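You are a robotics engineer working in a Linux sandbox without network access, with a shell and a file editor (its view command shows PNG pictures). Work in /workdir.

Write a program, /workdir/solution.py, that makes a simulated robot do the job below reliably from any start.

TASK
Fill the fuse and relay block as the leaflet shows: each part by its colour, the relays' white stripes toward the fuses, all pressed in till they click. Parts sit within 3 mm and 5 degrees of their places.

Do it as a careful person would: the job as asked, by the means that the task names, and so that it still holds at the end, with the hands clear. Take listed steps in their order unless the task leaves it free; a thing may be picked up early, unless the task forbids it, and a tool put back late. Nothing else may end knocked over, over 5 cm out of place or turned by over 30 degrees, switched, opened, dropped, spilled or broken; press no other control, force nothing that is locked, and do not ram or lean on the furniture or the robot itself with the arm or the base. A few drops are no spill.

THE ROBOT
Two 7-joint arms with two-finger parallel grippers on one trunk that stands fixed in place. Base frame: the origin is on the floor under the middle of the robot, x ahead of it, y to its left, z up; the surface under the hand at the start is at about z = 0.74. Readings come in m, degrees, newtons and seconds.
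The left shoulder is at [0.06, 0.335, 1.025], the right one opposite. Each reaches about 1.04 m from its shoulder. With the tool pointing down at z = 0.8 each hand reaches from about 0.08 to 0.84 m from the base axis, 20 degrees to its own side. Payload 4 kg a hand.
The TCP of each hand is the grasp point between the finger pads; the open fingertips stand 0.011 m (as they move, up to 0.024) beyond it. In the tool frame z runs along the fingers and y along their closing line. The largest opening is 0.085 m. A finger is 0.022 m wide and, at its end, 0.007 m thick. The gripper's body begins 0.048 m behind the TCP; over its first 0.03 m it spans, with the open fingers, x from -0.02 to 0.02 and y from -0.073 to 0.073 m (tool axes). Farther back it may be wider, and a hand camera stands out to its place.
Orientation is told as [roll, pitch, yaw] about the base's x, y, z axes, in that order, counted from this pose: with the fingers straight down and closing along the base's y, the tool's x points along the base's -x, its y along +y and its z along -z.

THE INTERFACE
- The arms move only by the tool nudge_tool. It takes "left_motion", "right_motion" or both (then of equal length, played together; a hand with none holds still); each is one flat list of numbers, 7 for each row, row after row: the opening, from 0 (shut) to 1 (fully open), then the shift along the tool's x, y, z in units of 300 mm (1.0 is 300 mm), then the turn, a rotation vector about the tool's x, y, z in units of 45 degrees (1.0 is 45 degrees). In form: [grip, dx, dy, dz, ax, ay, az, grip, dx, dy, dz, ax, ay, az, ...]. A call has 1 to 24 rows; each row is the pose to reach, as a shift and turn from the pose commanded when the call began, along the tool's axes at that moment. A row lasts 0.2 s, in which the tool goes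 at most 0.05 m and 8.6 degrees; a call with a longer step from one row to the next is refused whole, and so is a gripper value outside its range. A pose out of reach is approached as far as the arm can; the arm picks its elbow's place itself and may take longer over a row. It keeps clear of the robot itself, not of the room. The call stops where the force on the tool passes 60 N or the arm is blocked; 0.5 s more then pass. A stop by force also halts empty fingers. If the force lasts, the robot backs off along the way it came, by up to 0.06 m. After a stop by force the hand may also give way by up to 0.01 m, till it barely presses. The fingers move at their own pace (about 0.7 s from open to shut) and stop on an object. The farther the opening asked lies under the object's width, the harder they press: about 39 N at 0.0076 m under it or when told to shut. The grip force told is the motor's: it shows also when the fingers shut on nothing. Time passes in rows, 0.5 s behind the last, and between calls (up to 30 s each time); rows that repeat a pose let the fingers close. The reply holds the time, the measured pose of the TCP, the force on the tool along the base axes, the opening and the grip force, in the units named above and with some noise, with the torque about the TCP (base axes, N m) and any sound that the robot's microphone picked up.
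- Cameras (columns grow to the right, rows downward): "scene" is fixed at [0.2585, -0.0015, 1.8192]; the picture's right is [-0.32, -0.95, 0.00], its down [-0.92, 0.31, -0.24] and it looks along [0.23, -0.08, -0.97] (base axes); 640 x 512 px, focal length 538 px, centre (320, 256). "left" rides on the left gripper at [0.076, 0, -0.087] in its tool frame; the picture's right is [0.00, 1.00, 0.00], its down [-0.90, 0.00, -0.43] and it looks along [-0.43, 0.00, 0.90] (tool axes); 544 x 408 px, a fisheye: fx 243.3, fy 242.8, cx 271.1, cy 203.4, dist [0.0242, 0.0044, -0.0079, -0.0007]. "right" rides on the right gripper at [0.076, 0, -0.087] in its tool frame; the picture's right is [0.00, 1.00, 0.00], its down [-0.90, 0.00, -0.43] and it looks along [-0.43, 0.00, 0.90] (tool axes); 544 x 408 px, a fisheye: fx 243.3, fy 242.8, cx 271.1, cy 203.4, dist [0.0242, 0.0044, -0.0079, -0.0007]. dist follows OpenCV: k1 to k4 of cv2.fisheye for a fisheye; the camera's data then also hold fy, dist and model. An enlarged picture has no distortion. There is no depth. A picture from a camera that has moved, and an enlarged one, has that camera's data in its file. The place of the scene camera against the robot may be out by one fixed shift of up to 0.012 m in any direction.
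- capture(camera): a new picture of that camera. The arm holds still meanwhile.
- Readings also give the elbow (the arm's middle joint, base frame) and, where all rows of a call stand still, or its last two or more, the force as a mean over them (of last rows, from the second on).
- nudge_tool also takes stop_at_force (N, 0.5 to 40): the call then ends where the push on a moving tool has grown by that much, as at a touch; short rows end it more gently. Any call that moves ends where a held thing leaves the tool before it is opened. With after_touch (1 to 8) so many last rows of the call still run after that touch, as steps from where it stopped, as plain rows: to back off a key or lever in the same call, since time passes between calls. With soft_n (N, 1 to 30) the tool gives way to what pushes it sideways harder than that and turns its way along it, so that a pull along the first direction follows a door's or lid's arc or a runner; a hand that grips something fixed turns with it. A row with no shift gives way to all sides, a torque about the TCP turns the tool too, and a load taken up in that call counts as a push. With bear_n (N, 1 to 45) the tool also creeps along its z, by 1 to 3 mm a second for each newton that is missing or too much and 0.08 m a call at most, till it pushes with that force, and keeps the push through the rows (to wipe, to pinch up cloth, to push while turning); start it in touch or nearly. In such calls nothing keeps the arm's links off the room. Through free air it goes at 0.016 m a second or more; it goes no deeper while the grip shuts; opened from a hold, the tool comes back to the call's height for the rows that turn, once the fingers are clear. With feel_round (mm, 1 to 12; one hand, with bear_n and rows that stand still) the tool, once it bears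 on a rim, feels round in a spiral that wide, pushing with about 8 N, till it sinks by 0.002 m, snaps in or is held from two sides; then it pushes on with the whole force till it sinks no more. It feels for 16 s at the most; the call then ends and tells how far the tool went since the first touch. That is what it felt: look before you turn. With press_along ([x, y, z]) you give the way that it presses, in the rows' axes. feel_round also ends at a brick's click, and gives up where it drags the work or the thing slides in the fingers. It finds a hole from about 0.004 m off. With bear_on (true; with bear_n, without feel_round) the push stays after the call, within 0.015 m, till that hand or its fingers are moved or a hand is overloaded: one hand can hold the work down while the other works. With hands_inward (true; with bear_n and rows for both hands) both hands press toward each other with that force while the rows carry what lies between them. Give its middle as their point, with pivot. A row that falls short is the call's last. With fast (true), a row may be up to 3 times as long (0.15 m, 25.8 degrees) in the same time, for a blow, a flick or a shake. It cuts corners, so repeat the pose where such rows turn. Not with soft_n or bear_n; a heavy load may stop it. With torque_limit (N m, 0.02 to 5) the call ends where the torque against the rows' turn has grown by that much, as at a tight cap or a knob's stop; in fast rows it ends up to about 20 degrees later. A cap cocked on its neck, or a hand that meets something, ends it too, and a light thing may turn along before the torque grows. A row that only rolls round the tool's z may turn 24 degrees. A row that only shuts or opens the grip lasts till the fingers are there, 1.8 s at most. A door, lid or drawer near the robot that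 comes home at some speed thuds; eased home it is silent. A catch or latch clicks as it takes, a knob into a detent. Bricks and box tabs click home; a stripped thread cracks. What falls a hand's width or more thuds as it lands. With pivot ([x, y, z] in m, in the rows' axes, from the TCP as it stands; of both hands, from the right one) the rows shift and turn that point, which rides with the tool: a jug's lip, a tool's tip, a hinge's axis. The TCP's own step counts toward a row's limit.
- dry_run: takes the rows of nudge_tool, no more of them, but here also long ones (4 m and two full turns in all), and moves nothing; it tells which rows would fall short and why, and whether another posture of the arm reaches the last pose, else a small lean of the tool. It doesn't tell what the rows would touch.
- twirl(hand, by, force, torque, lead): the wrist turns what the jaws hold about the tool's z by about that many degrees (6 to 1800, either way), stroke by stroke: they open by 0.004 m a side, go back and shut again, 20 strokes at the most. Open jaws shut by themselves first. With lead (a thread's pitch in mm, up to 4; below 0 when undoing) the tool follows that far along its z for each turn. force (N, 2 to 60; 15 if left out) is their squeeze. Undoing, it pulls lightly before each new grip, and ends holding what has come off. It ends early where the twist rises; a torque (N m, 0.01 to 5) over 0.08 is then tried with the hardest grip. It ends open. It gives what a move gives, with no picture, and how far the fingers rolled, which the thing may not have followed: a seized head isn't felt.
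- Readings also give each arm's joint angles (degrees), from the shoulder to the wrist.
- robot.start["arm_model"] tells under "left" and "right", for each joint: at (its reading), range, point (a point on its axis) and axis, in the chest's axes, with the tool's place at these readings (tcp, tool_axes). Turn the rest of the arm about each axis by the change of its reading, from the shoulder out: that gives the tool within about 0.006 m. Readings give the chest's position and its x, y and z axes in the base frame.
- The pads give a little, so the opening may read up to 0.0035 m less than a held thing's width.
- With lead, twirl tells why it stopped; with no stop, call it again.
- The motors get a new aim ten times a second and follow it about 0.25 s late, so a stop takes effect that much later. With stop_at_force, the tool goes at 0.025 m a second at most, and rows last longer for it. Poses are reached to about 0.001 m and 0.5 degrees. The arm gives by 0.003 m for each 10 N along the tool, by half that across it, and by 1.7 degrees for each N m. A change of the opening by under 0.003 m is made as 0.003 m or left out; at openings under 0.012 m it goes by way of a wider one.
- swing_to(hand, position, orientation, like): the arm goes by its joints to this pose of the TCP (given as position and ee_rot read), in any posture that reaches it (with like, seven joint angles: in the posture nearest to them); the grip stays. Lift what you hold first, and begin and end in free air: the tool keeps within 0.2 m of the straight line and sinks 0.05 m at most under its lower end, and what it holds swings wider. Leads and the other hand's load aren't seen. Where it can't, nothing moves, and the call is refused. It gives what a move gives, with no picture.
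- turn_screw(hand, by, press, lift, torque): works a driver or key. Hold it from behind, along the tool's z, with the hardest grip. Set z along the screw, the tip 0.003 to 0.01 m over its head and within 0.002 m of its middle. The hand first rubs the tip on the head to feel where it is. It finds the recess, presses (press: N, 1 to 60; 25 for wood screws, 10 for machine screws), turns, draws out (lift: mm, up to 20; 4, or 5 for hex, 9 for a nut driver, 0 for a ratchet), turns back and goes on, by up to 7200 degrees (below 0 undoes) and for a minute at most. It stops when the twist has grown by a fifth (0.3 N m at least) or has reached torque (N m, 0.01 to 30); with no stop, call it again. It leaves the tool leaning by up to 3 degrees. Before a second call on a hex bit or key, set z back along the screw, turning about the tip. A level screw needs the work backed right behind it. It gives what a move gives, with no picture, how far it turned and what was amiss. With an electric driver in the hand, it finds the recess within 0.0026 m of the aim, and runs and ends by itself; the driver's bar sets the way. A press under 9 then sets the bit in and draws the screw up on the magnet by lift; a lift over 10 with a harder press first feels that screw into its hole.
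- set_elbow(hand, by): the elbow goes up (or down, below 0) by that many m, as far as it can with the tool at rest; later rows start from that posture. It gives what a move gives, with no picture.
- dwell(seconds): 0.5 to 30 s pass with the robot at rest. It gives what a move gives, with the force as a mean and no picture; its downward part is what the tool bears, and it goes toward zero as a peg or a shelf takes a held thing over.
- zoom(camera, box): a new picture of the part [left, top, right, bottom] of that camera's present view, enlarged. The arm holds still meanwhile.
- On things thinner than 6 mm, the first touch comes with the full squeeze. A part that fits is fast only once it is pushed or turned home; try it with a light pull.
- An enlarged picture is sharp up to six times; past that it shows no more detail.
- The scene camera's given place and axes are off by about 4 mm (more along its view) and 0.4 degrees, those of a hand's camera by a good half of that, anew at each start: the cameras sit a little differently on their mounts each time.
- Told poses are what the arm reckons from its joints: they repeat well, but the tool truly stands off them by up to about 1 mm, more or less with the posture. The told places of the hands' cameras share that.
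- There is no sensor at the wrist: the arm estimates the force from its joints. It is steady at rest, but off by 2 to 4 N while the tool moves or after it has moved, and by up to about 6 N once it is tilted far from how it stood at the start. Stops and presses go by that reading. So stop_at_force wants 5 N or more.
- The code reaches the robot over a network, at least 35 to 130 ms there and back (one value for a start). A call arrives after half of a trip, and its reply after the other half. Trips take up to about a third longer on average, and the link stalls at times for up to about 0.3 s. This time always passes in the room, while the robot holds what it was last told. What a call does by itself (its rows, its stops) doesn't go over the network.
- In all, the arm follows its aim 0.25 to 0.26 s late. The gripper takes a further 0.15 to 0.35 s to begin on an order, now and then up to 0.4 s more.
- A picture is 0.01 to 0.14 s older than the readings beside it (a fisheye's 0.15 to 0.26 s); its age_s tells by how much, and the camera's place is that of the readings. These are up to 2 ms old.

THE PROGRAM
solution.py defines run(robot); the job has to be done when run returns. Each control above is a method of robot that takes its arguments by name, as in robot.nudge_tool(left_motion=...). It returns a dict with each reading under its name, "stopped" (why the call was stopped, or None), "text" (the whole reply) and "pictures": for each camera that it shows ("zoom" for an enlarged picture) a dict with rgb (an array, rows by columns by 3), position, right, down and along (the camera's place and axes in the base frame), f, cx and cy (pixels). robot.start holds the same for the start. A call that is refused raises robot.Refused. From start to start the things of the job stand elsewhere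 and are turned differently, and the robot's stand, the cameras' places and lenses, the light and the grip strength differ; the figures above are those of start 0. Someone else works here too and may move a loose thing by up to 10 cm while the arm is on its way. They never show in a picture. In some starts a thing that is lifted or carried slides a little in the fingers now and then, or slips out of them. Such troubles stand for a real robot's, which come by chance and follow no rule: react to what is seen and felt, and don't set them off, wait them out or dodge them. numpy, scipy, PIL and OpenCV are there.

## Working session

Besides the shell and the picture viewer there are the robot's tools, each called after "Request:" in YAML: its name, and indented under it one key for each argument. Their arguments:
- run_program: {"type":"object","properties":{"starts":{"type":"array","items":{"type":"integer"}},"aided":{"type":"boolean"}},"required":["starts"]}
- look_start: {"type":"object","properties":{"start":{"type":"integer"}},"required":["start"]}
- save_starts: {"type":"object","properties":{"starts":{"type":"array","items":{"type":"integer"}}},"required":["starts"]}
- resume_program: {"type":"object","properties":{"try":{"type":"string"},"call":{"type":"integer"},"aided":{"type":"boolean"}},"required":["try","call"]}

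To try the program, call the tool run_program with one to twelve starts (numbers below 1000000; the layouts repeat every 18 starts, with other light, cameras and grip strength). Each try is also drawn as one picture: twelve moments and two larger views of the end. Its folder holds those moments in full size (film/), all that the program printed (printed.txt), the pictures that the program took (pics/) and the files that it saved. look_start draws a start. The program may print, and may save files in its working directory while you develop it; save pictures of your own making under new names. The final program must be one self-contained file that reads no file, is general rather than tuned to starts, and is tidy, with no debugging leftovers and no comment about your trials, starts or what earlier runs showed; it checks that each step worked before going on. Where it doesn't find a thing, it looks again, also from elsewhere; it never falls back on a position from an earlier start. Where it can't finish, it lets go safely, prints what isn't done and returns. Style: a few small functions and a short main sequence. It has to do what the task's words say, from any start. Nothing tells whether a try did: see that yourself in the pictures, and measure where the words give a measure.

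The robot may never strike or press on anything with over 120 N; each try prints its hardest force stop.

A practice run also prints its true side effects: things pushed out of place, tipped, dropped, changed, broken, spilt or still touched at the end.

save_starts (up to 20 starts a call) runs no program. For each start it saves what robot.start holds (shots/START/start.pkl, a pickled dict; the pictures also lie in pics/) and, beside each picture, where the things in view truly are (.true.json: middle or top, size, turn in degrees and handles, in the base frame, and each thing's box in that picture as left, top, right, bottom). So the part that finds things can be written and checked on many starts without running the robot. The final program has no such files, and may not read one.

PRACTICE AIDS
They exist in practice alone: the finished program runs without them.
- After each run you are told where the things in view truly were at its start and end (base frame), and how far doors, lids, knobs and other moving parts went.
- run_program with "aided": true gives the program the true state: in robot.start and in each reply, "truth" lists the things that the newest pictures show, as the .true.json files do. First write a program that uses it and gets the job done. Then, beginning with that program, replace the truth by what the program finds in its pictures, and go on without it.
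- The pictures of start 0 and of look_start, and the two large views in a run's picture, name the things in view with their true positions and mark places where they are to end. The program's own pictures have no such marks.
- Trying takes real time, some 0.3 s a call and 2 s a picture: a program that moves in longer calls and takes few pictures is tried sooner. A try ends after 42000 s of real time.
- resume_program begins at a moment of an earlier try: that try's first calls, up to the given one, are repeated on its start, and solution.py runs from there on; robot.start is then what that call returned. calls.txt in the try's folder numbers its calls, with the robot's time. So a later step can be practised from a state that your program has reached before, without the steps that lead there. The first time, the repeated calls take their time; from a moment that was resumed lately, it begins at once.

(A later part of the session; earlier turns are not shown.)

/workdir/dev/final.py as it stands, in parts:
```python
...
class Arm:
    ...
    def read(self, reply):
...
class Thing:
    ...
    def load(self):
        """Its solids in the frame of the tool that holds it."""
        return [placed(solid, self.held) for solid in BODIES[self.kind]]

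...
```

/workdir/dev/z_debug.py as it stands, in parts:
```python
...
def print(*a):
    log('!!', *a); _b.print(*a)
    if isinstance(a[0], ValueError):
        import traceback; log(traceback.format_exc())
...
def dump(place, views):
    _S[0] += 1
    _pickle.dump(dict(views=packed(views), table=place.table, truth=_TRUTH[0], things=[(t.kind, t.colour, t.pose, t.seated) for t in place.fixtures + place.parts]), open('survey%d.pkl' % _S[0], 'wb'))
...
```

Request:
resume_program:
  try: "030_start904"
  call: 967
  aided: true

```text
start 904: the program ran to its end; ended at 1818 s after 33 calls; force stops 0; side effects: none; picture: runs/044_start904/film.png
truly, at the start (base frame, m): black cube relay middle [0.604, 0.339, 0.766], turned -84.0 degrees; blue cube relay middle [0.681, 0.443, 0.754], turned 120.0 degrees; grey cube relay middle [0.609, 0.283, 0.766], turned -84.0 degrees; black cube relay middle [0.745, 0.262, 0.754], turned 146.0 degrees; blue cube relay middle [0.771, 0.199, 0.754], turned -52.0 degrees; yellow blade fuse middle [0.635, -0.265, 0.763], turned -90.0 degrees; red blade fuse middle [0.772, -0.34, 0.744], turned 171.0 degrees; green blade fuse middle [0.683, -0.161, 0.745], turned 108.0 degrees; orange blade fuse middle [0.502, -0.311, 0.744], turned 64.0 degrees; yellow blade fuse middle [0.881, -0.221, 0.744], turned 22.0 degrees; blue blade fuse middle [0.644, -0.159, 0.744], turned 132.0 degrees; green cartridge fuse middle [0.582, -0.381, 0.747], turned -180.0 degrees; pink cartridge fuse middle [0.642, 0.243, 0.765], turned -86.0 degrees; yellow cartridge fuse middle [0.489, 0.195, 0.747], turned 157.0 degrees; pink cartridge fuse middle [0.546, -0.162, 0.747], turned 144.0 degrees; red cartridge fuse middle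 [0.519, -0.29, 0.75], turned -102.0 degrees
truly, at the end (base frame, m): black cube relay middle [0.691, 0.136, 0.793], turned -90.0 degrees; blue cube relay middle [0.691, 0.09, 0.793], turned -91.0 degrees; grey cube relay middle [0.691, 0.044, 0.793], turned -90.0 degrees; black cube relay middle [0.691, -0.003, 0.793], turned -90.0 degrees; blue cube relay middle [0.691, -0.048, 0.793], turned -90.0 degrees; yellow blade fuse middle [0.635, -0.013, 0.79], turned 90.0 degrees; red blade fuse middle [0.635, 0.101, 0.79], turned -90.0 degrees; orange blade fuse middle [0.635, 0.025, 0.79], turned -90.0 degrees; yellow blade fuse middle [0.635, 0.139, 0.79], turned -90.0 degrees; blue blade fuse middle [0.635, -0.051, 0.79], turned -90.0 degrees; green cartridge fuse middle [0.581, 0.136, 0.789], turned 89.0 degrees; pink cartridge fuse middle [0.581, -0.002, 0.789], turned 89.0 degrees; yellow cartridge fuse middle [0.581, 0.044, 0.789], turned -89.0 degrees; pink cartridge fuse middle [0.581, 0.09, 0.789], turned 91.0 degrees; red cartridge fuse middle [0.581, -0.048, 0.789], turned -89.0 degrees; white harness plug middle [0.675, -0.099, 0.799], turned 90.0 degrees
4 right lean 8.4
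[([0.691, 0.136, 0.793], -90.0, 0), ([0.691, 0.09, 0.793], -91.0, 1), ([0.691, 0.044, 0.793], -90.0, 0), ([0.691, -0.002, 0.794], -90.0, 1), ([0.691, -0.048, 0.793], -90.0, 0)]
3 left lean 7.8
[([0.691, 0.136, 0.793], -90.0, 0), ([0.691, 0.09, 0.793], -91.0, 1), ([0.691, 0.044, 0.793], -90.0, 0), ([0.691, -0.003, 0.793], -90.0, 1), ([0.691, -0.048, 0.793], -90.0, 0)]
2 left lean 8.1
[([0.691, 0.136, 0.793], -90.0, 0), ([0.691, 0.09, 0.793], -91.0, 1), ([0.691, 0.044, 0.793], -90.0, 0), ([0.691, -0.003, 0.793], -90.0, 1), ([0.691, -0.048, 0.793], -90.0, 0)]
```

Request:
resume_program:
  try: "030_start906"
  call: 900

```text
start 906: the program ran to its end; ended at 1578 s after 0 calls; force stops 1, the hardest at 60 N; side effects: none; picture: runs/045_start906/film.png
truly, at the start (base frame, m): black cube relay middle [0.462, 0.342, 0.754], turned -99.0 degrees; blue cube relay middle [0.706, 0.228, 0.754], turned -97.0 degrees; grey cube relay middle [0.585, 0.205, 0.766], turned -90.0 degrees; black cube relay middle [0.641, 0.205, 0.766], turned -90.0 degrees; blue cube relay middle [0.698, 0.056, 0.754], turned -172.0 degrees; yellow blade fuse middle [0.585, -0.365, 0.763], turned -90.0 degrees; red blade fuse middle [0.661, -0.505, 0.744], turned -1.0 degrees; green blade fuse middle [0.667, -0.281, 0.763], turned 56.0 degrees; orange blade fuse middle [0.517, -0.506, 0.744], turned 59.0 degrees; yellow blade fuse middle [0.641, -0.365, 0.763], turned -90.0 degrees; blue blade fuse middle [0.585, -0.309, 0.763], turned -90.0 degrees; green cartridge fuse middle [0.458, -0.462, 0.747], turned 110.0 degrees; pink cartridge fuse middle [0.575, 0.108, 0.756], turned 1.0 degrees; yellow cartridge fuse middle [0.522, 0.17, 0.765], turned -98.0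 degrees; pink cartridge fuse middle [0.486, -0.253, 0.747], turned 117.0 degrees; red cartridge fuse middle [0.451, -0.362, 0.747], turned -94.0 degrees
truly, at the end (base frame, m): black cube relay middle [0.641, 0.036, 0.793], turned -90.0 degrees; blue cube relay middle [0.641, -0.148, 0.793], turned -90.0 degrees; grey cube relay middle [0.641, -0.056, 0.793], turned -90.0 degrees; black cube relay middle [0.641, -0.102, 0.793], turned -90.0 degrees; blue cube relay middle [0.641, -0.01, 0.793], turned -90.0 degrees; yellow blade fuse middle [0.585, 0.039, 0.79], turned -90.0 degrees; red blade fuse middle [0.585, 0.001, 0.79], turned -90.0 degrees; green blade fuse middle [0.585, -0.037, 0.79], turned 90.0 degrees; orange blade fuse middle [0.585, -0.075, 0.79], turned -90.0 degrees; yellow blade fuse middle [0.585, -0.113, 0.79], turned -90.0 degrees; blue blade fuse middle [0.585, -0.151, 0.79], turned -90.0 degrees; green cartridge fuse middle [0.531, 0.036, 0.788], turned 89.0 degrees; pink cartridge fuse middle [0.531, -0.102, 0.789], turned 91.0 degrees; yellow cartridge fuse middle [0.531, -0.056, 0.789], turned 89.0 degrees; pink cartridge fuse middle [0.531, -0.01, 0.789], turned 91.0 degrees; red cartridge fuse middle [0.531, -0.148, 0.789], turned 91.0 degrees
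time: 1578.3
left_position: [0.4494, 0.5, 0.9976]
left_ee_rot: [0.0, -0.2, -90.0]
left_contact_force: [1.5, 1.3, -1.9]
left_torque: [-0.17, 0.1, 0.07]
left_grip_width: 0.0415
left_finger_force: 0.1
left_joint angles: [-9.9, 18.7, 19.0, 93.9, -6.6, 68.6, -59.7]
left_elbow: [0.1939, 0.359, 1.423]
right_position: [0.6229, -0.1996, 0.8568]
right_ee_rot: [0.0, 0.5, 89.7]
right_contact_force: [0.2, -0.7, -0.4]
right_torque: [0.14, 0.17, 0.0]
right_grip_width: 0.0255
right_finger_force: 0.0
right_joint angles: [19.1, 46.1, 11.4, 73.0, -8.7, 61.8, -97.3]
right_elbow: [0.349, -0.236, 1.316]
right joints allow a turn about the tool's z of: [100.0, -310.0]
chest position: [0.0001, -0.0002, 1.0248]
chest axes: [[1.0, 0.0, 0.0], [0.0, 1.0, 0.0], [0.0, 0.0, 1.0]]
stops so far: 1, the hardest at 60 N
stopped in row 3 (right hand): the held thing left the tool; the commanded pose is now the measured one stopped in row 3 (right hand): the held thing left the tool; the commanded pose is now the measured one None
```

Request:
resume_program:
  try: "030_start906"
  call: 636

```text
start 906: the program ran to its end; ended at 1102 s after 0 calls; force stops 1, the hardest at 60 N; side effects: wj cartridge is still touched; picture: runs/046_start906/film.png
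truly, at the start (base frame, m): black cube relay middle [0.462, 0.342, 0.754], turned -99.0 degrees; blue cube relay middle [0.706, 0.228, 0.754], turned -97.0 degrees; grey cube relay middle [0.585, 0.205, 0.766], turned -90.0 degrees; black cube relay middle [0.641, 0.205, 0.766], turned -90.0 degrees; blue cube relay middle [0.698, 0.056, 0.754], turned -172.0 degrees; yellow blade fuse middle [0.585, -0.365, 0.763], turned -90.0 degrees; red blade fuse middle [0.661, -0.505, 0.744], turned -1.0 degrees; green blade fuse middle [0.667, -0.281, 0.763], turned 56.0 degrees; orange blade fuse middle [0.517, -0.506, 0.744], turned 59.0 degrees; yellow blade fuse middle [0.641, -0.365, 0.763], turned -90.0 degrees; blue blade fuse middle [0.585, -0.309, 0.763], turned -90.0 degrees; green cartridge fuse middle [0.458, -0.462, 0.747], turned 110.0 degrees; pink cartridge fuse middle [0.575, 0.108, 0.756], turned 1.0 degrees; yellow cartridge fuse middle [0.522, 0.17, 0.765], turned -98.0 degrees; pink cartridge fuse middle [0.486, -0.253, 0.747], turned 117.0 degrees; red cartridge fuse middle [0.451, -0.362, 0.747], turned -94.0 degrees
truly, at the end (base frame, m): black cube relay middle [0.641, 0.036, 0.793], turned -90.0 degrees; blue cube relay middle [0.641, -0.148, 0.793], turned -90.0 degrees; grey cube relay middle [0.641, -0.056, 0.793], turned -90.0 degrees; black cube relay middle [0.641, -0.102, 0.793], turned -90.0 degrees; blue cube relay middle [0.641, -0.01, 0.793], turned -90.0 degrees; yellow blade fuse middle [0.585, 0.039, 0.79], turned -90.0 degrees; red blade fuse middle [0.585, 0.001, 0.79], turned -90.0 degrees; green blade fuse middle [0.585, -0.037, 0.79], turned 90.0 degrees; orange blade fuse middle [0.585, -0.075, 0.79], turned -90.0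 degrees; yellow blade fuse middle [0.585, -0.113, 0.79], turned -90.0 degrees; blue blade fuse middle [0.585, -0.151, 0.79], turned -90.0 degrees; green cartridge fuse middle [0.531, 0.036, 0.788], turned 89.0 degrees; pink cartridge fuse middle [0.575, 0.108, 0.756], turned 1.0 degrees; yellow cartridge fuse middle [0.522, 0.17, 0.765], turned -98.0 degrees; pink cartridge fuse middle [0.486, -0.253, 0.747], turned 117.0 degrees; red cartridge fuse middle [0.451, -0.362, 0.747], turned -94.0 degrees
time: 1102.3
left_position: [0.449, 0.5007, 0.9989]
left_ee_rot: [0.0, -0.2, -89.7]
left_contact_force: [0.0, 1.4, -1.5]
left_torque: [-0.21, -0.14, 0.03]
left_grip_width: 0.0368
left_finger_force: 0.1
left_joint angles: [-4.0, 19.2, 27.3, 94.0, -9.5, 69.2, -56.8]
left_elbow: [0.1999, 0.346, 1.421]
right_position: [0.5321, 0.035, 0.8268]
right_ee_rot: [-0.7, -0.2, 89.8]
right_contact_force: [-0.4, 0.4, 1.8]
right_torque: [0.0, 0.03, 0.04]
right_grip_width: 0.0
right_finger_force: 39.3
right_joint angles: [42.9, 50.0, 10.4, 70.8, -9.0, 59.3, -121.8]
right_elbow: [0.3, -0.114, 1.294]
right joints allow a turn about the tool's z of: [80.0, -340.0]
chest position: [0.0001, -0.0002, 1.0248]
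chest axes: [[1.0, 0.0, 0.0], [0.0, 1.0, 0.0], [0.0, 0.0, 1.0]]
heard: snap
stops so far: 1, the hardest at 60 N
stopped in row 3 (right hand): the force on the tool passed its limit at 60 N (the readings  stopped in row 3 (right hand): the force on the tool passed its limit at 60 N (the readings are from after the stop); the commanded pose is now the measured one snap
```

```bash
cd /workdir; cp dev/final.py solution.py; mkdir -p dev/old8; cp dev/[a-g]_*.py dev/final.py dev/old8/; md5sum solution.py; ls runs | sed 's/.*start//' | sort -n | uniq | tr '\n' ' '; ls shots | tr '\n' ' '; df -h /workdir | tail -1; free -m | head -2
```

```text
0eeafd4a6c3ac2542074b99226ede70f  solution.py
0 12 14 15 18 19 20 21 22 23 24 25 26 27 28 29 30 31 32 33 34 35 36 37 38 39 40 41 42 43 44 54 62 73 74 75 76 77 78 79 80 81 82 83 84 85 86 87 88 89 90 91 92 93 97 98 102 104 217 220 221 225 226 233 237 360 362 366 367 368 371 373 376 543 544 545 547 549 550 552 554 555 557 720 721 724 727 728 729 731 733 734 736 738 740 741 743 746 748 753 754 901 903 904 906 908 909 912 913 916 917 0 1 10 102 11 12 13 14 15 16 17 2 200 201 202 203 204 205 206 207 208 209 210 211 212 213 214 215 216 217 218 219 220 221 222 223 224 225 226 227 228 229 230 231 232 233 234 235 236 237 238 3 4 5 6 7 8 9 901 903 904 906 908 909 912 913 916 917 /dev/vda        252G   11G   71G  13% /
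               total        used        free      shared  buff/cache   available
Mem:            3984         368        3620          13         239        3616
```

Request:
run_program:
  starts: [1080,1082,1084,1085,1087,1089,1090,1091,1094,1095]

```text
start 1080: the program ran to its end; ended at 2303 s after 1343 calls; force stops 0; side effects: none; picture: runs/047_start1080/film.png
truly, at the start (base frame, m): black cube relay middle [0.549, 0.368, 0.754], turned -132.0 degrees; blue cube relay middle [0.711, 0.345, 0.754], turned -122.0 degrees; grey cube relay middle [0.591, 0.19, 0.766], turned -91.0 degrees; black cube relay middle [0.647, 0.189, 0.766], turned -91.0 degrees; blue cube relay middle [0.646, 0.133, 0.766], turned -91.0 degrees; yellow blade fuse middle [0.536, -0.387, 0.763], turned -84.0 degrees; red blade fuse middle [0.726, -0.437, 0.744], turned -136.0 degrees; green blade fuse middle [0.697, -0.26, 0.744], turned -3.0 degrees; orange blade fuse middle [0.542, -0.442, 0.763], turned -84.0 degrees; yellow blade fuse middle [0.674, -0.367, 0.744], turned -1.0 degrees; blue blade fuse middle [0.46, -0.171, 0.744], turned 147.0 degrees; green cartridge fuse middle [0.501, -0.434, 0.765], turned 162.0 degrees; pink cartridge fuse middle [0.586, 0.118, 0.765], turned -12.0 degrees; yellow cartridge fuse middle [0.503, 0.095, 0.747], turned 81.0 degrees; pink cartridge fuse middle [0.438, -0.294, 0.747], turned 46.0 degrees; red cartridge fuse middle [0.479, -0.37, 0.765], turned 1.0 degrees
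truly, at the end (base frame, m): black cube relay middle [0.641, 0.036, 0.793], turned -91.0 degrees; blue cube relay middle [0.641, -0.148, 0.793], turned -90.0 degrees; grey cube relay middle [0.641, -0.056, 0.793], turned -90.0 degrees; black cube relay middle [0.641, -0.102, 0.793], turned -90.0 degrees; blue cube relay middle [0.641, -0.01, 0.793], turned -90.0 degrees; yellow blade fuse middle [0.585, -0.113, 0.79], turned -90.0 degrees; red blade fuse middle [0.585, 0.001, 0.79], turned 90.0 degrees; green blade fuse middle [0.585, -0.037, 0.79], turned -90.0 degrees; orange blade fuse middle [0.585, -0.075, 0.79], turned -90.0 degrees; yellow blade fuse middle [0.585, 0.039, 0.79], turned 90.0 degrees; blue blade fuse middle [0.585, -0.151, 0.79], turned -90.0 degrees; green cartridge fuse middle [0.531, 0.036, 0.789], turned 90.0 degrees; pink cartridge fuse middle [0.531, -0.01, 0.789], turned -90.0 degrees; yellow cartridge fuse middle [0.531, -0.056, 0.789], turned 89.0 degrees; pink cartridge fuse middle [0.531, -0.102, 0.789], turned -90.0 degrees; red cartridge fuse middle [0.531, -0.148, 0.789], turned -91.0 degrees
the black relay slipped out
the red blade slipped out
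no hold on the green blade

start 1082: the program ran to its end; ended at 1680 s after 1008 calls; force stops 0; side effects: none; picture: runs/047_start1082/film.png
truly, at the start (base frame, m): black cube relay middle [0.585, 0.411, 0.766], turned -90.0 degrees; blue cube relay middle [0.809, 0.366, 0.754], turned 178.0 degrees; grey cube relay middle [0.585, 0.355, 0.766], turned -90.0 degrees; black cube relay middle [0.733, 0.359, 0.754], turned -57.0 degrees; blue cube relay middle [0.713, 0.29, 0.754], turned -112.0 degrees; yellow blade fuse middle [0.604, -0.203, 0.763], turned -96.0 degrees; red blade fuse middle [0.654, -0.264, 0.763], turned -96.0 degrees; green blade fuse middle [0.665, -0.153, 0.763], turned -96.0 degrees; orange blade fuse middle [0.596, -0.38, 0.744], turned -85.0 degrees; yellow blade fuse middle [0.66, -0.209, 0.763], turned -96.0 degrees; blue blade fuse middle [0.609, -0.147, 0.763], turned -96.0 degrees; green cartridge fuse middle [0.5, -0.331, 0.747], turned -4.0 degrees; pink cartridge fuse middle [0.621, 0.277, 0.765], turned 163.0 degrees; yellow cartridge fuse middle [0.493, 0.245, 0.749], turned -103.0 degrees; pink cartridge fuse middle [0.546, -0.131, 0.765], turned -46.0 degrees; red cartridge fuse middle [0.456, -0.179, 0.747], turned -33.0 degrees
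truly, at the end (base frame, m): black cube relay middle [0.641, 0.048, 0.793], turned -90.0 degrees; blue cube relay middle [0.641, 0.002, 0.793], turned -90.0 degrees; grey cube relay middle [0.641, 0.094, 0.793], turned -90.0 degrees; black cube relay middle [0.641, 0.186, 0.793], turned -90.0 degrees; blue cube relay middle [0.641, 0.14, 0.793], turned -90.0 degrees; yellow blade fuse middle [0.585, 0.037, 0.79], turned 90.0 degrees; red blade fuse middle [0.585, 0.151, 0.79], turned -90.0 degrees; green blade fuse middle [0.585, 0.113, 0.79], turned -90.0 degrees; orange blade fuse middle [0.585, 0.075, 0.79], turned -90.0 degrees; yellow blade fuse middle [0.585, 0.189, 0.79], turned -90.0 degrees; blue blade fuse middle [0.585, -0.001, 0.79], turned -90.0 degrees; green cartridge fuse middle [0.531, 0.186, 0.789], turned 89.0 degrees; pink cartridge fuse middle [0.531, 0.14, 0.789], turned 89.0 degrees; yellow cartridge fuse middle [0.531, 0.094, 0.789], turned 91.0 degrees; pink cartridge fuse middle [0.531, 0.048, 0.789], turned 91.0 degrees; red cartridge fuse middle [0.531, 0.002, 0.789], turned 89.0 degrees
it found no way there; nothing moved
no hold on the yellow cartridge

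start 1084: the program ran to its end; ended at 1936 s after 1107 calls; force stops 0; side effects: none; picture: runs/047_start1084/film.png
truly, at the start (base frame, m): black cube relay middle [0.604, 0.339, 0.766], turned -84.0 degrees; blue cube relay middle [0.68, 0.443, 0.754], turned 120.0 degrees; grey cube relay middle [0.609, 0.283, 0.766], turned -84.0 degrees; black cube relay middle [0.745, 0.262, 0.754], turned 146.0 degrees; blue cube relay middle [0.771, 0.199, 0.754], turned -52.0 degrees; yellow blade fuse middle [0.635, -0.265, 0.763], turned -90.0 degrees; red blade fuse middle [0.772, -0.34, 0.744], turned 171.0 degrees; green blade fuse middle [0.683, -0.16, 0.745], turned 108.0 degrees; orange blade fuse middle [0.502, -0.311, 0.744], turned 64.0 degrees; yellow blade fuse middle [0.881, -0.221, 0.744], turned 22.0 degrees; blue blade fuse middle [0.644, -0.159, 0.744], turned 132.0 degrees; green cartridge fuse middle [0.582, -0.381, 0.747], turned -180.0 degrees; pink cartridge fuse middle [0.641, 0.243, 0.765], turned -86.0 degrees; yellow cartridge fuse middle [0.489, 0.196, 0.747], turned 157.0 degrees; pink cartridge fuse middle [0.546, -0.161, 0.747], turned 144.0 degrees; red cartridge fuse middle [0.519, -0.289, 0.75], turned -102.0 degrees
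truly, at the end (base frame, m): black cube relay middle [0.691, -0.002, 0.793], turned -90.0 degrees; blue cube relay middle [0.691, 0.09, 0.793], turned -90.0 degrees; grey cube relay middle [0.691, 0.044, 0.793], turned -90.0 degrees; black cube relay middle [0.691, 0.136, 0.793], turned -90.0 degrees; blue cube relay middle [0.691, -0.048, 0.793], turned -90.0 degrees; yellow blade fuse middle [0.635, -0.013, 0.79], turned 90.0 degrees; red blade fuse middle [0.635, 0.101, 0.79], turned -90.0 degrees; green blade fuse middle [0.635, 0.063, 0.79], turned 90.0 degrees; orange blade fuse middle [0.635, 0.025, 0.79], turned -90.0 degrees; yellow blade fuse middle [0.635, 0.139, 0.79], turned -90.0 degrees; blue blade fuse middle [0.635, -0.051, 0.79], turned -90.0 degrees; green cartridge fuse middle [0.581, 0.136, 0.789], turned 90.0 degrees; pink cartridge fuse middle [0.581, -0.002, 0.789], turned 90.0 degrees; yellow cartridge fuse middle [0.581, 0.044, 0.788], turned -91.0 degrees; pink cartridge fuse middle [0.581, 0.09, 0.789], turned 91.0 degrees; red cartridge fuse middle [0.581, -0.048, 0.789], turned -90.0 degrees
no hold on the blue relay

start 1085: the program ran to its end; ended at 1708 s after 1025 calls; force stops 0; side effects: none; picture: runs/047_start1085/film.png
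truly, at the start (base frame, m): black cube relay middle [0.573, 0.384, 0.766], turned -86.0 degrees; blue cube relay middle [0.629, 0.387, 0.766], turned -86.0 degrees; grey cube relay middle [0.577, 0.328, 0.766], turned -86.0 degrees; black cube relay middle [0.633, 0.331, 0.766], turned -86.0 degrees; blue cube relay middle [0.636, 0.275, 0.766], turned -86.0 degrees; yellow blade fuse middle [0.585, -0.265, 0.763], turned -90.0 degrees; red blade fuse middle [0.737, -0.389, 0.744], turned -74.0 degrees; green blade fuse middle [0.641, -0.209, 0.763], turned -90.0 degrees; orange blade fuse middle [0.585, -0.321, 0.763], turned -90.0 degrees; yellow blade fuse middle [0.684, -0.145, 0.744], turned -92.0 degrees; blue blade fuse middle [0.601, -0.146, 0.744], turned 24.0 degrees; green cartridge fuse middle [0.444, -0.325, 0.747], turned 164.0 degrees; pink cartridge fuse middle [0.587, 0.186, 0.747], turned 89.0 degrees; yellow cartridge fuse middle [0.451, 0.162, 0.747], turned -154.0 degrees; pink cartridge fuse middle [0.486, -0.16, 0.747], turned -60.0 degrees; red cartridge fuse middle [0.467, -0.235, 0.747], turned 71.0 degrees
truly, at the end (base frame, m): black cube relay middle [0.641, -0.002, 0.793], turned -90.0 degrees; blue cube relay middle [0.641, -0.048, 0.793], turned -90.0 degrees; grey cube relay middle [0.641, 0.044, 0.793], turned -90.0 degrees; black cube relay middle [0.641, 0.136, 0.794], turned -89.0 degrees; blue cube relay middle [0.641, 0.09, 0.793], turned -90.0 degrees; yellow blade fuse middle [0.585, -0.013, 0.79], turned -90.0 degrees; red blade fuse middle [0.585, 0.101, 0.79], turned -90.0 degrees; green blade fuse middle [0.585, 0.063, 0.79], turned 90.0 degrees; orange blade fuse middle [0.585, 0.025, 0.79], turned -90.0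 degrees; yellow blade fuse middle [0.585, 0.139, 0.79], turned -90.0 degrees; blue blade fuse middle [0.585, -0.051, 0.79], turned -90.0 degrees; green cartridge fuse middle [0.531, 0.136, 0.788], turned 90.0 degrees; pink cartridge fuse middle [0.531, -0.002, 0.789], turned -91.0 degrees; yellow cartridge fuse middle [0.531, 0.044, 0.789], turned 89.0 degrees; pink cartridge fuse middle [0.531, 0.09, 0.789], turned 91.0 degrees; red cartridge fuse middle [0.531, -0.048, 0.789], turned 90.0 degrees
the pink cartridge slipped out

start 1087: the program ran to its end; ended at 1811 s after 1055 calls; force stops 0; side effects: none; picture: runs/047_start1087/film.png
truly, at the start (base frame, m): black cube relay middle [0.587, 0.341, 0.766], turned -80.0 degrees; blue cube relay middle [0.628, 0.452, 0.754], turned -11.0 degrees; grey cube relay middle [0.597, 0.286, 0.766], turned -80.0 degrees; black cube relay middle [0.749, 0.29, 0.754], turned -86.0 degrees; blue cube relay middle [0.769, 0.16, 0.754], turned -83.0 degrees; yellow blade fuse middle [0.635, -0.265, 0.763], turned -90.0 degrees; red blade fuse middle [0.691, -0.321, 0.763], turned -90.0 degrees; green blade fuse middle [0.773, -0.115, 0.744], turned 154.0 degrees; orange blade fuse middle [0.506, -0.407, 0.744], turned -79.0 degrees; yellow blade fuse middle [0.691, -0.265, 0.763], turned -90.0 degrees; blue blade fuse middle [0.635, -0.209, 0.763], turned -90.0 degrees; green cartridge fuse middle [0.544, -0.378, 0.749], turned 103.0 degrees; pink cartridge fuse middle [0.606, 0.231, 0.772], turned -80.0 degrees; yellow cartridge fuse middle [0.543, 0.227, 0.765], turned -42.0 degrees; pink cartridge fuse middle [0.582, -0.161, 0.747], turned 66.0 degrees; red cartridge fuse middle [0.48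, -0.292, 0.747], turned 12.0 degrees
truly, at the end (base frame, m): black cube relay middle [0.691, -0.002, 0.793], turned -90.0 degrees; blue cube relay middle [0.691, -0.048, 0.793], turned -90.0 degrees; grey cube relay middle [0.691, 0.044, 0.793], turned -90.0 degrees; black cube relay middle [0.691, 0.136, 0.793], turned -90.0 degrees; blue cube relay middle [0.691, 0.09, 0.793], turned -90.0 degrees; yellow blade fuse middle [0.635, 0.139, 0.79], turned -90.0 degrees; red blade fuse middle [0.635, 0.101, 0.79], turned -90.0 degrees; green blade fuse middle [0.635, 0.063, 0.79], turned -90.0 degrees; orange blade fuse middle [0.635, 0.025, 0.79], turned -90.0 degrees; yellow blade fuse middle [0.635, -0.013, 0.79], turned 90.0 degrees; blue blade fuse middle [0.635, -0.051, 0.79], turned -90.0 degrees; green cartridge fuse middle [0.581, 0.136, 0.788], turned 91.0 degrees; pink cartridge fuse middle [0.581, -0.002, 0.789], turned -89.0 degrees; yellow cartridge fuse middle [0.581, 0.044, 0.789], turned 89.0 degrees; pink cartridge fuse middle [0.581, 0.09, 0.789], turned 91.0 degrees; red cartridge fuse middle [0.581, -0.048, 0.789], turned 92.0 degrees
the brown plug slipped out

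start 1089: the program ran to its end; ended at 1955 s after 1186 calls; force stops 0; side effects: none; picture: runs/047_start1089/film.png
truly, at the start (base frame, m): black cube relay middle [0.641, 0.387, 0.766], turned -89.0 degrees; blue cube relay middle [0.828, 0.29, 0.754], turned 63.0 degrees; grey cube relay middle [0.642, 0.331, 0.766], turned -89.0 degrees; black cube relay middle [0.698, 0.332, 0.766], turned -89.0 degrees; blue cube relay middle [0.701, 0.206, 0.754], turned 175.0 degrees; yellow blade fuse middle [0.635, -0.265, 0.763], turned -90.0 degrees; red blade fuse middle [0.869, -0.301, 0.744], turned 76.0 degrees; green blade fuse middle [0.761, -0.213, 0.744], turned 105.0 degrees; orange blade fuse middle [0.699, -0.415, 0.744], turned 46.0 degrees; yellow blade fuse middle [0.768, -0.147, 0.744], turned -7.0 degrees; blue blade fuse middle [0.635, -0.209, 0.763], turned -90.0 degrees; green cartridge fuse middle [0.514, -0.374, 0.747], turned -74.0 degrees; pink cartridge fuse middle [0.612, 0.198, 0.749], turned -134.0 degrees; yellow cartridge fuse middle [0.528, 0.274, 0.747], turned -49.0 degrees; pink cartridge fuse middle [0.559, -0.159, 0.747], turned -159.0 degrees; red cartridge fuse middle [0.535, -0.301, 0.747], turned -28.0 degrees
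truly, at the end (base frame, m): black cube relay middle [0.691, -0.002, 0.793], turned -90.0 degrees; blue cube relay middle [0.691, 0.09, 0.793], turned -91.0 degrees; grey cube relay middle [0.691, 0.044, 0.793], turned -90.0 degrees; black cube relay middle [0.691, 0.136, 0.793], turned -90.0 degrees; blue cube relay middle [0.691, -0.048, 0.793], turned -90.0 degrees; yellow blade fuse middle [0.635, -0.013, 0.79], turned 90.0 degrees; red blade fuse middle [0.635, 0.101, 0.79], turned -90.0 degrees; green blade fuse middle [0.635, 0.063, 0.79], turned -90.0 degrees; orange blade fuse middle [0.635, 0.025, 0.79], turned -90.0 degrees; yellow blade fuse middle [0.635, 0.139, 0.79], turned 90.0 degrees; blue blade fuse middle [0.635, -0.051, 0.79], turned -90.0 degrees; green cartridge fuse middle [0.581, 0.136, 0.789], turned 91.0 degrees; pink cartridge fuse middle [0.581, -0.002, 0.789], turned -89.0 degrees; yellow cartridge fuse middle [0.581, 0.044, 0.788], turned 90.0 degrees; pink cartridge fuse middle [0.581, 0.09, 0.788], turned 89.0 degrees; red cartridge fuse middle [0.581, -0.048, 0.789], turned 89.0 degrees
the grey relay slipped out
the green blade slipped out
the pink cartridge slipped out

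start 1090: the program ran to its end; ended at 1937 s after 1159 calls; force stops 0; side effects: none; picture: runs/047_start1090/film.png
truly, at the start (base frame, m): black cube relay middle [0.593, 0.331, 0.754], turned -171.0 degrees; blue cube relay middle [0.787, 0.257, 0.754], turned 104.0 degrees; grey cube relay middle [0.585, 0.205, 0.766], turned -90.0 degrees; black cube relay middle [0.641, 0.205, 0.766], turned -90.0 degrees; blue cube relay middle [0.713, 0.051, 0.754], turned -136.0 degrees; yellow blade fuse middle [0.585, -0.365, 0.763], turned -90.0 degrees; red blade fuse middle [0.641, -0.421, 0.763], turned -90.0 degrees; green blade fuse middle [0.699, -0.173, 0.744], turned -174.0 degrees; orange blade fuse middle [0.647, -0.516, 0.744], turned 65.0 degrees; yellow blade fuse middle [0.731, -0.362, 0.744], turned -45.0 degrees; blue blade fuse middle [0.585, -0.309, 0.763], turned -90.0 degrees; green cartridge fuse middle [0.469, -0.438, 0.747], turned -10.0 degrees; pink cartridge fuse middle [0.553, 0.102, 0.749], turned -169.0 degrees; yellow cartridge fuse middle [0.477, 0.111, 0.747], turned 40.0 degrees; pink cartridge fuse middle [0.47, -0.282, 0.747], turned -14.0 degrees; red cartridge fuse middle [0.481, -0.387, 0.747], turned 75.0 degrees
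truly, at the end (base frame, m): black cube relay middle [0.641, 0.036, 0.793], turned -90.0 degrees; blue cube relay middle [0.641, -0.148, 0.793], turned -90.0 degrees; grey cube relay middle [0.641, -0.056, 0.793], turned -90.0 degrees; black cube relay middle [0.641, -0.102, 0.793], turned -90.0 degrees; blue cube relay middle [0.641, -0.01, 0.793], turned -90.0 degrees; yellow blade fuse middle [0.585, -0.113, 0.79], turned -90.0 degrees; red blade fuse middle [0.585, 0.001, 0.79], turned -90.0 degrees; green blade fuse middle [0.585, -0.037, 0.79], turned -90.0 degrees; orange blade fuse middle [0.585, -0.075, 0.79], turned -90.0 degrees; yellow blade fuse middle [0.585, 0.039, 0.79], turned -90.0 degrees; blue blade fuse middle [0.585, -0.151, 0.79], turned -90.0 degrees; green cartridge fuse middle [0.531, 0.036, 0.789], turned 89.0 degrees; pink cartridge fuse middle [0.531, -0.01, 0.789], turned 89.0 degrees; yellow cartridge fuse middle [0.531, -0.056, 0.789], turned 89.0 degrees; pink cartridge fuse middle [0.531, -0.102, 0.789], turned 91.0 degrees; red cartridge fuse middle [0.531, -0.148, 0.789], turned 89.0 degrees
no hold on the blue relay
the brown plug slipped out

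start 1091: the program ran to its end; ended at 1761 s after 1012 calls; force stops 0; side effects: none; picture: runs/047_start1091/film.png
truly, at the start (base frame, m): black cube relay middle [0.635, 0.411, 0.766], turned -90.0 degrees; blue cube relay middle [0.782, 0.391, 0.754], turned 93.0 degrees; grey cube relay middle [0.635, 0.355, 0.766], turned -90.0 degrees; black cube relay middle [0.691, 0.355, 0.766], turned -90.0 degrees; blue cube relay middle [0.787, 0.202, 0.754], turned 63.0 degrees; yellow blade fuse middle [0.588, -0.186, 0.763], turned -72.0 degrees; red blade fuse middle [0.84, -0.309, 0.744], turned 175.0 degrees; green blade fuse middle [0.786, -0.152, 0.744], turned 46.0 degrees; orange blade fuse middle [0.613, -0.356, 0.744], turned 128.0 degrees; yellow blade fuse middle [0.641, -0.169, 0.763], turned -72.0 degrees; blue blade fuse middle [0.57, -0.133, 0.763], turned -72.0 degrees; green cartridge fuse middle [0.541, -0.337, 0.747], turned -31.0 degrees; pink cartridge fuse middle [0.669, 0.24, 0.747], turned -25.0 degrees; yellow cartridge fuse middle [0.51, 0.323, 0.749], turned -175.0 degrees; pink cartridge fuse middle [0.525, -0.165, 0.765], turned -24.0 degrees; red cartridge fuse middle [0.529, -0.241, 0.765], turned 167.0 degrees
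truly, at the end (base frame, m): black cube relay middle [0.691, 0.186, 0.793], turned -90.0 degrees; blue cube relay middle [0.691, 0.14, 0.793], turned -90.0 degrees; grey cube relay middle [0.691, 0.094, 0.793], turned -90.0 degrees; black cube relay middle [0.691, 0.048, 0.793], turned -90.0 degrees; blue cube relay middle [0.691, 0.002, 0.793], turned -90.0 degrees; yellow blade fuse middle [0.635, 0.037, 0.79], turned 90.0 degrees; red blade fuse middle [0.635, 0.151, 0.79], turned -90.0 degrees; green blade fuse middle [0.635, 0.113, 0.79], turned -90.0 degrees; orange blade fuse middle [0.635, 0.075, 0.79], turned -90.0 degrees; yellow blade fuse middle [0.635, 0.189, 0.79], turned -90.0 degrees; blue blade fuse middle [0.635, -0.001, 0.79], turned 90.0 degrees; green cartridge fuse middle [0.581, 0.186, 0.789], turned 90.0 degrees; pink cartridge fuse middle [0.581, 0.048, 0.788], turned 89.0 degrees; yellow cartridge fuse middle [0.581, 0.094, 0.789], turned 91.0 degrees; pink cartridge fuse middle [0.581, 0.14, 0.789], turned 90.0 degrees; red cartridge fuse middle [0.581, 0.002, 0.789], turned 91.0 degrees
no hold on the yellow cartridge

start 1094: the program ran to its end; ended at 2034 s after 1216 calls; force stops 1, the hardest at 60 N; side effects: none; picture: runs/047_start1094/film.png
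truly, at the start (base frame, m): black cube relay middle [0.672, 0.402, 0.766], turned -78.0 degrees; blue cube relay middle [0.727, 0.413, 0.766], turned -78.0 degrees; grey cube relay middle [0.683, 0.347, 0.766], turned -78.0 degrees; black cube relay middle [0.738, 0.358, 0.766], turned -78.0 degrees; blue cube relay middle [0.768, 0.188, 0.754], turned 103.0 degrees; yellow blade fuse middle [0.63, -0.258, 0.763], turned -86.0 degrees; red blade fuse middle [0.766, -0.43, 0.744], turned 81.0 degrees; green blade fuse middle [0.681, -0.198, 0.763], turned -86.0 degrees; orange blade fuse middle [0.605, -0.396, 0.744], turned 110.0 degrees; yellow blade fuse middle [0.685, -0.254, 0.763], turned -86.0 degrees; blue blade fuse middle [0.625, -0.202, 0.763], turned -86.0 degrees; green cartridge fuse middle [0.529, -0.326, 0.754], turned -79.0 degrees; pink cartridge fuse middle [0.696, 0.274, 0.765], turned -41.0 degrees; yellow cartridge fuse middle [0.483, 0.231, 0.747], turned -29.0 degrees; pink cartridge fuse middle [0.533, -0.244, 0.758], turned -114.0 degrees; red cartridge fuse middle [0.574, -0.262, 0.772], turned -86.0 degrees
truly, at the end (base frame, m): black cube relay middle [0.691, 0.136, 0.793], turned -90.0 degrees; blue cube relay middle [0.691, 0.09, 0.793], turned -90.0 degrees; grey cube relay middle [0.691, 0.044, 0.793], turned -90.0 degrees; black cube relay middle [0.691, -0.002, 0.793], turned -90.0 degrees; blue cube relay middle [0.691, -0.048, 0.793], turned -90.0 degrees; yellow blade fuse middle [0.635, 0.139, 0.79], turned -90.0 degrees; red blade fuse middle [0.635, 0.101, 0.79], turned 90.0 degrees; green blade fuse middle [0.635, 0.063, 0.79], turned -90.0 degrees; orange blade fuse middle [0.635, 0.025, 0.79], turned -90.0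 degrees; yellow blade fuse middle [0.635, -0.013, 0.79], turned 90.0 degrees; blue blade fuse middle [0.635, -0.051, 0.79], turned -90.0 degrees; green cartridge fuse middle [0.581, 0.136, 0.789], turned -91.0 degrees; pink cartridge fuse middle [0.581, 0.09, 0.789], turned 91.0 degrees; yellow cartridge fuse middle [0.581, 0.044, 0.789], turned 89.0 degrees; pink cartridge fuse middle [0.581, -0.002, 0.789], turned 91.0 degrees; red cartridge fuse middle [0.581, -0.048, 0.789], turned -89.0 degrees
the blue relay slipped out
no hold on the blue relay
the pink cartridge slipped out
the pink cartridge slipped out

start 1095: the program ran to its end; ended at 1950 s after 1075 calls; force stops 0; side effects: none; picture: runs/047_start1095/film.png
truly, at the start (base frame, m): black cube relay middle [0.577, 0.419, 0.754], turned -59.0 degrees; blue cube relay middle [0.641, 0.361, 0.766], turned -90.0 degrees; grey cube relay middle [0.585, 0.305, 0.766], turned -90.0 degrees; black cube relay middle [0.641, 0.305, 0.766], turned -90.0 degrees; blue cube relay middle [0.701, 0.171, 0.754], turned 11.0 degrees; yellow blade fuse middle [0.585, -0.265, 0.763], turned -90.0 degrees; red blade fuse middle [0.667, -0.387, 0.744], turned 137.0 degrees; green blade fuse middle [0.76, -0.171, 0.744], turned -3.0 degrees; orange blade fuse middle [0.585, -0.321, 0.763], turned -90.0 degrees; yellow blade fuse middle [0.641, -0.265, 0.763], turned -90.0 degrees; blue blade fuse middle [0.462, -0.071, 0.744], turned -178.0 degrees; green cartridge fuse middle [0.521, -0.298, 0.765], turned 121.0 degrees; pink cartridge fuse middle [0.6, 0.187, 0.747], turned -85.0 degrees; yellow cartridge fuse middle [0.452, 0.229, 0.747], turned 117.0 degrees; pink cartridge fuse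 middle [0.559, -0.144, 0.749], turned 93.0 degrees; red cartridge fuse middle [0.475, -0.23, 0.747], turned 11.0 degrees
truly, at the end (base frame, m): black cube relay middle [0.641, 0.136, 0.793], turned -90.0 degrees; blue cube relay middle [0.641, 0.09, 0.793], turned -90.0 degrees; grey cube relay middle [0.641, 0.044, 0.793], turned -90.0 degrees; black cube relay middle [0.641, -0.002, 0.793], turned -91.0 degrees; blue cube relay middle [0.641, -0.048, 0.793], turned -90.0 degrees; yellow blade fuse middle [0.585, 0.139, 0.79], turned 90.0 degrees; red blade fuse middle [0.585, 0.101, 0.79], turned 90.0 degrees; green blade fuse middle [0.585, 0.063, 0.79], turned -90.0 degrees; orange blade fuse middle [0.585, 0.025, 0.79], turned -90.0 degrees; yellow blade fuse middle [0.585, -0.013, 0.79], turned -90.0 degrees; blue blade fuse middle [0.585, -0.051, 0.79], turned 90.0 degrees; green cartridge fuse middle [0.531, 0.136, 0.789], turned 91.0 degrees; pink cartridge fuse middle [0.531, 0.09, 0.789], turned -89.0 degrees; yellow cartridge fuse middle [0.531, 0.044, 0.789], turned 90.0 degrees; red cartridge fuse middle [0.531, -0.048, 0.789], turned 92.0 degrees; white harness plug middle [0.625, -0.099, 0.799], turned -90.0 degrees
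the black relay is gone
```

Request:
save_starts:
  starts: [1080,1082,1084,1085,1087,1089,1090,1091,1094,1095]

```text
shots/1080: start.pkl, pics/000_scene.true.json, pics/000_right.true.json, pics/000_left.true.json
shots/1082: start.pkl, pics/000_scene.true.json, pics/000_right.true.json, pics/000_left.true.json
shots/1084: start.pkl, pics/000_scene.true.json, pics/000_right.true.json, pics/000_left.true.json
shots/1085: start.pkl, pics/000_scene.true.json, pics/000_right.true.json, pics/000_left.true.json
shots/1087: start.pkl, pics/000_scene.true.json, pics/000_right.true.json, pics/000_left.true.json
shots/1089: start.pkl, pics/000_scene.true.json, pics/000_right.true.json, pics/000_left.true.json
shots/1090: start.pkl, pics/000_scene.true.json, pics/000_right.true.json, pics/000_left.true.json
shots/1091: start.pkl, pics/000_scene.true.json, pics/000_right.true.json, pics/000_left.true.json
shots/1094: start.pkl, pics/000_scene.true.json, pics/000_right.true.json, pics/000_left.true.json
shots/1095: start.pkl, pics/000_scene.true.json, pics/000_right.true.json, pics/000_left.true.json
```

```bash
cd /workdir/dev; python - <<'E'
import pickle,json,numpy as np
F=pickle.load(open('fixed2.pkl','rb')); out={}
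for s in (1080,1082,1084,1085,1087,1089,1090,1091,1094,1095):
    last=open(f'../runs/047_start{s}/calls.txt').read().strip().split('\n')[-1].split()
    out[s]=dict(time=float(last[1]),block=F[s%18][0][0][2].tolist()); print(s,last)
json.dump(out,open('ends.json','w'))
L=[l.split() for l in open('../runs/047_start1094/calls.txt') if l[0].isdigit()]
d=np.diff([0]+[float(l[1]) for l in L])
for i in range(3,len(L)-2):
    if L[i][3]=='nudge_tool' and d[i]<1.55 and all(1.65<d[j]<2.35 and L[j][3]=='nudge_tool' for j in (i-1,i-2)) and 1.65<d[i+1]<1.88 or L[i][3]=='nudge_tool' and d[i]<1.05:
        print(L[i][:2],d[i-5:i+4].round(1))
E
cat final.py y_plugs.py > ../solution.py
```

```text
1080 ['1343', '2302.8', 's', 'nudge_tool']
1082 ['1007', '1679.6', 's', 'nudge_tool']
1084 ['1107', '1936.2', 's', 'nudge_tool']
1085 ['1025', '1708.2', 's', 'nudge_tool']
1087 ['1055', '1810.8', 's', 'nudge_tool']
1089 ['1186', '1955.4', 's', 'nudge_tool']
1090 ['1159', '1936.6', 's', 'nudge_tool']
1091 ['1012', '1761.3', 's', 'nudge_tool']
1094 ['1216', '2033.8', 's', 'nudge_tool']
1095 ['1075', '1949.9', 's', 'nudge_tool']
```

```bash
cd /workdir; grep -E "^(900|636) " runs/030_start906/calls.txt
```

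```text
636 1102.3 s nudge_tool
900 1578.3 s nudge_tool
```

Request:
resume_program:
  try: "047_start1095"
  call: 1075
  aided: true

```text
start 1095: the program ran to its end; ended at 1968 s after 14 calls; force stops 0; side effects: none; picture: runs/049_start1095/film.png
truly, at the start (base frame, m): black cube relay middle [0.577, 0.419, 0.754], turned -59.0 degrees; blue cube relay middle [0.641, 0.361, 0.766], turned -90.0 degrees; grey cube relay middle [0.585, 0.305, 0.766], turned -90.0 degrees; black cube relay middle [0.641, 0.305, 0.766], turned -90.0 degrees; blue cube relay middle [0.701, 0.171, 0.754], turned 11.0 degrees; yellow blade fuse middle [0.585, -0.265, 0.763], turned -90.0 degrees; red blade fuse middle [0.667, -0.387, 0.744], turned 137.0 degrees; green blade fuse middle [0.76, -0.171, 0.744], turned -3.0 degrees; orange blade fuse middle [0.585, -0.321, 0.763], turned -90.0 degrees; yellow blade fuse middle [0.641, -0.265, 0.763], turned -90.0 degrees; blue blade fuse middle [0.462, -0.071, 0.744], turned -178.0 degrees; green cartridge fuse middle [0.521, -0.298, 0.765], turned 121.0 degrees; pink cartridge fuse middle [0.6, 0.187, 0.747], turned -85.0 degrees; yellow cartridge fuse middle [0.452, 0.229, 0.747], turned 117.0 degrees; pink cartridge fuse middle [0.559, -0.144, 0.749], turned 93.0 degrees; red cartridge fuse middle [0.475, -0.23, 0.747], turned 11.0 degrees
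truly, at the end (base frame, m): black cube relay middle [0.641, 0.136, 0.793], turned -90.0 degrees; blue cube relay middle [0.641, 0.09, 0.793], turned -90.0 degrees; grey cube relay middle [0.641, 0.044, 0.793], turned -90.0 degrees; black cube relay middle [0.641, -0.002, 0.793], turned -91.0 degrees; blue cube relay middle [0.641, -0.048, 0.793], turned -90.0 degrees; yellow blade fuse middle [0.585, 0.139, 0.79], turned 90.0 degrees; red blade fuse middle [0.585, 0.101, 0.79], turned 90.0 degrees; green blade fuse middle [0.585, 0.063, 0.79], turned -90.0 degrees; orange blade fuse middle [0.585, 0.025, 0.79], turned -90.0 degrees; yellow blade fuse middle [0.585, -0.013, 0.79], turned -90.0 degrees; blue blade fuse middle [0.585, -0.051, 0.79], turned 90.0 degrees; green cartridge fuse middle [0.531, 0.136, 0.789], turned 91.0 degrees; pink cartridge fuse middle [0.531, 0.09, 0.789], turned -89.0 degrees; yellow cartridge fuse middle [0.531, 0.044, 0.789], turned 90.0 degrees; pink cartridge fuse middle [0.531, -0.002, 0.789], turned -91.0 degrees; red cartridge fuse middle [0.531, -0.048, 0.789], turned 92.0 degrees
checked 1095 16
```

Request:
resume_program:
  try: "047_start1094"
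  call: 1216
  aided: true

```text
start 1094: the program ran to its end; ended at 2051 s after 14 calls; force stops 1, the hardest at 60 N; side effects: none; picture: runs/050_start1094/film.png
truly, at the start (base frame, m): black cube relay middle [0.672, 0.402, 0.766], turned -78.0 degrees; blue cube relay middle [0.727, 0.413, 0.766], turned -78.0 degrees; grey cube relay middle [0.683, 0.347, 0.766], turned -78.0 degrees; black cube relay middle [0.738, 0.358, 0.766], turned -78.0 degrees; blue cube relay middle [0.768, 0.188, 0.754], turned 103.0 degrees; yellow blade fuse middle [0.63, -0.258, 0.763], turned -86.0 degrees; red blade fuse middle [0.766, -0.43, 0.744], turned 81.0 degrees; green blade fuse middle [0.681, -0.198, 0.763], turned -86.0 degrees; orange blade fuse middle [0.605, -0.396, 0.744], turned 110.0 degrees; yellow blade fuse middle [0.685, -0.254, 0.763], turned -86.0 degrees; blue blade fuse middle [0.625, -0.202, 0.763], turned -86.0 degrees; green cartridge fuse middle [0.529, -0.326, 0.754], turned -79.0 degrees; pink cartridge fuse middle [0.696, 0.274, 0.765], turned -41.0 degrees; yellow cartridge fuse middle [0.483, 0.231, 0.747], turned -29.0 degrees; pink cartridge fuse middle [0.533, -0.244, 0.758], turned -114.0 degrees; red cartridge fuse middle [0.574, -0.262, 0.772], turned -86.0 degrees
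truly, at the end (base frame, m): black cube relay middle [0.691, 0.136, 0.793], turned -90.0 degrees; blue cube relay middle [0.691, 0.09, 0.793], turned -90.0 degrees; grey cube relay middle [0.691, 0.044, 0.793], turned -90.0 degrees; black cube relay middle [0.691, -0.002, 0.793], turned -90.0 degrees; blue cube relay middle [0.691, -0.048, 0.793], turned -90.0 degrees; yellow blade fuse middle [0.635, 0.139, 0.79], turned -90.0 degrees; red blade fuse middle [0.635, 0.101, 0.79], turned 90.0 degrees; green blade fuse middle [0.635, 0.063, 0.79], turned -90.0 degrees; orange blade fuse middle [0.635, 0.025, 0.79], turned -90.0 degrees; yellow blade fuse middle [0.635, -0.013, 0.79], turned 90.0 degrees; blue blade fuse middle [0.635, -0.051, 0.79], turned -90.0 degrees; green cartridge fuse middle [0.581, 0.136, 0.789], turned -91.0 degrees; pink cartridge fuse middle [0.581, 0.09, 0.789], turned 91.0 degrees; yellow cartridge fuse middle [0.581, 0.044, 0.789], turned 89.0 degrees; pink cartridge fuse middle [0.581, -0.002, 0.789], turned 91.0 degrees; red cartridge fuse middle [0.581, -0.048, 0.789], turned -89.0 degrees
checked 1094 16
```

Request:
resume_program:
  try: "047_start1091"
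  call: 1012
  aided: true

```text
start 1091: the program ran to its end; ended at 1778 s after 14 calls; force stops 0; side effects: none; picture: runs/051_start1091/film.png
truly, at the start (base frame, m): black cube relay middle [0.635, 0.411, 0.766], turned -90.0 degrees; blue cube relay middle [0.782, 0.391, 0.754], turned 93.0 degrees; grey cube relay middle [0.635, 0.355, 0.766], turned -90.0 degrees; black cube relay middle [0.691, 0.355, 0.766], turned -90.0 degrees; blue cube relay middle [0.787, 0.202, 0.754], turned 63.0 degrees; yellow blade fuse middle [0.588, -0.186, 0.763], turned -72.0 degrees; red blade fuse middle [0.84, -0.309, 0.744], turned 175.0 degrees; green blade fuse middle [0.786, -0.152, 0.744], turned 46.0 degrees; orange blade fuse middle [0.613, -0.356, 0.744], turned 128.0 degrees; yellow blade fuse middle [0.641, -0.169, 0.763], turned -72.0 degrees; blue blade fuse middle [0.57, -0.133, 0.763], turned -72.0 degrees; green cartridge fuse middle [0.541, -0.337, 0.747], turned -31.0 degrees; pink cartridge fuse middle [0.669, 0.24, 0.747], turned -25.0 degrees; yellow cartridge fuse middle [0.51, 0.323, 0.749], turned -175.0 degrees; pink cartridge fuse middle [0.525, -0.165, 0.765], turned -24.0 degrees; red cartridge fuse middle [0.529, -0.241, 0.765], turned 167.0 degrees
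truly, at the end (base frame, m): black cube relay middle [0.691, 0.186, 0.793], turned -90.0 degrees; blue cube relay middle [0.691, 0.14, 0.793], turned -90.0 degrees; grey cube relay middle [0.691, 0.094, 0.793], turned -90.0 degrees; black cube relay middle [0.691, 0.048, 0.793], turned -90.0 degrees; blue cube relay middle [0.691, 0.002, 0.793], turned -90.0 degrees; yellow blade fuse middle [0.635, 0.037, 0.79], turned 90.0 degrees; red blade fuse middle [0.635, 0.151, 0.79], turned -90.0 degrees; green blade fuse middle [0.635, 0.113, 0.79], turned -90.0 degrees; orange blade fuse middle [0.635, 0.075, 0.79], turned -90.0 degrees; yellow blade fuse middle [0.635, 0.189, 0.79], turned -90.0 degrees; blue blade fuse middle [0.635, -0.001, 0.79], turned 90.0 degrees; green cartridge fuse middle [0.581, 0.186, 0.789], turned 90.0 degrees; pink cartridge fuse middle [0.581, 0.048, 0.788], turned 89.0 degrees; yellow cartridge fuse middle [0.581, 0.094, 0.789], turned 91.0 degrees; pink cartridge fuse middle [0.581, 0.14, 0.789], turned 90.0 degrees; red cartridge fuse middle [0.581, 0.002, 0.789], turned 91.0 degrees
checked 1091 16
```

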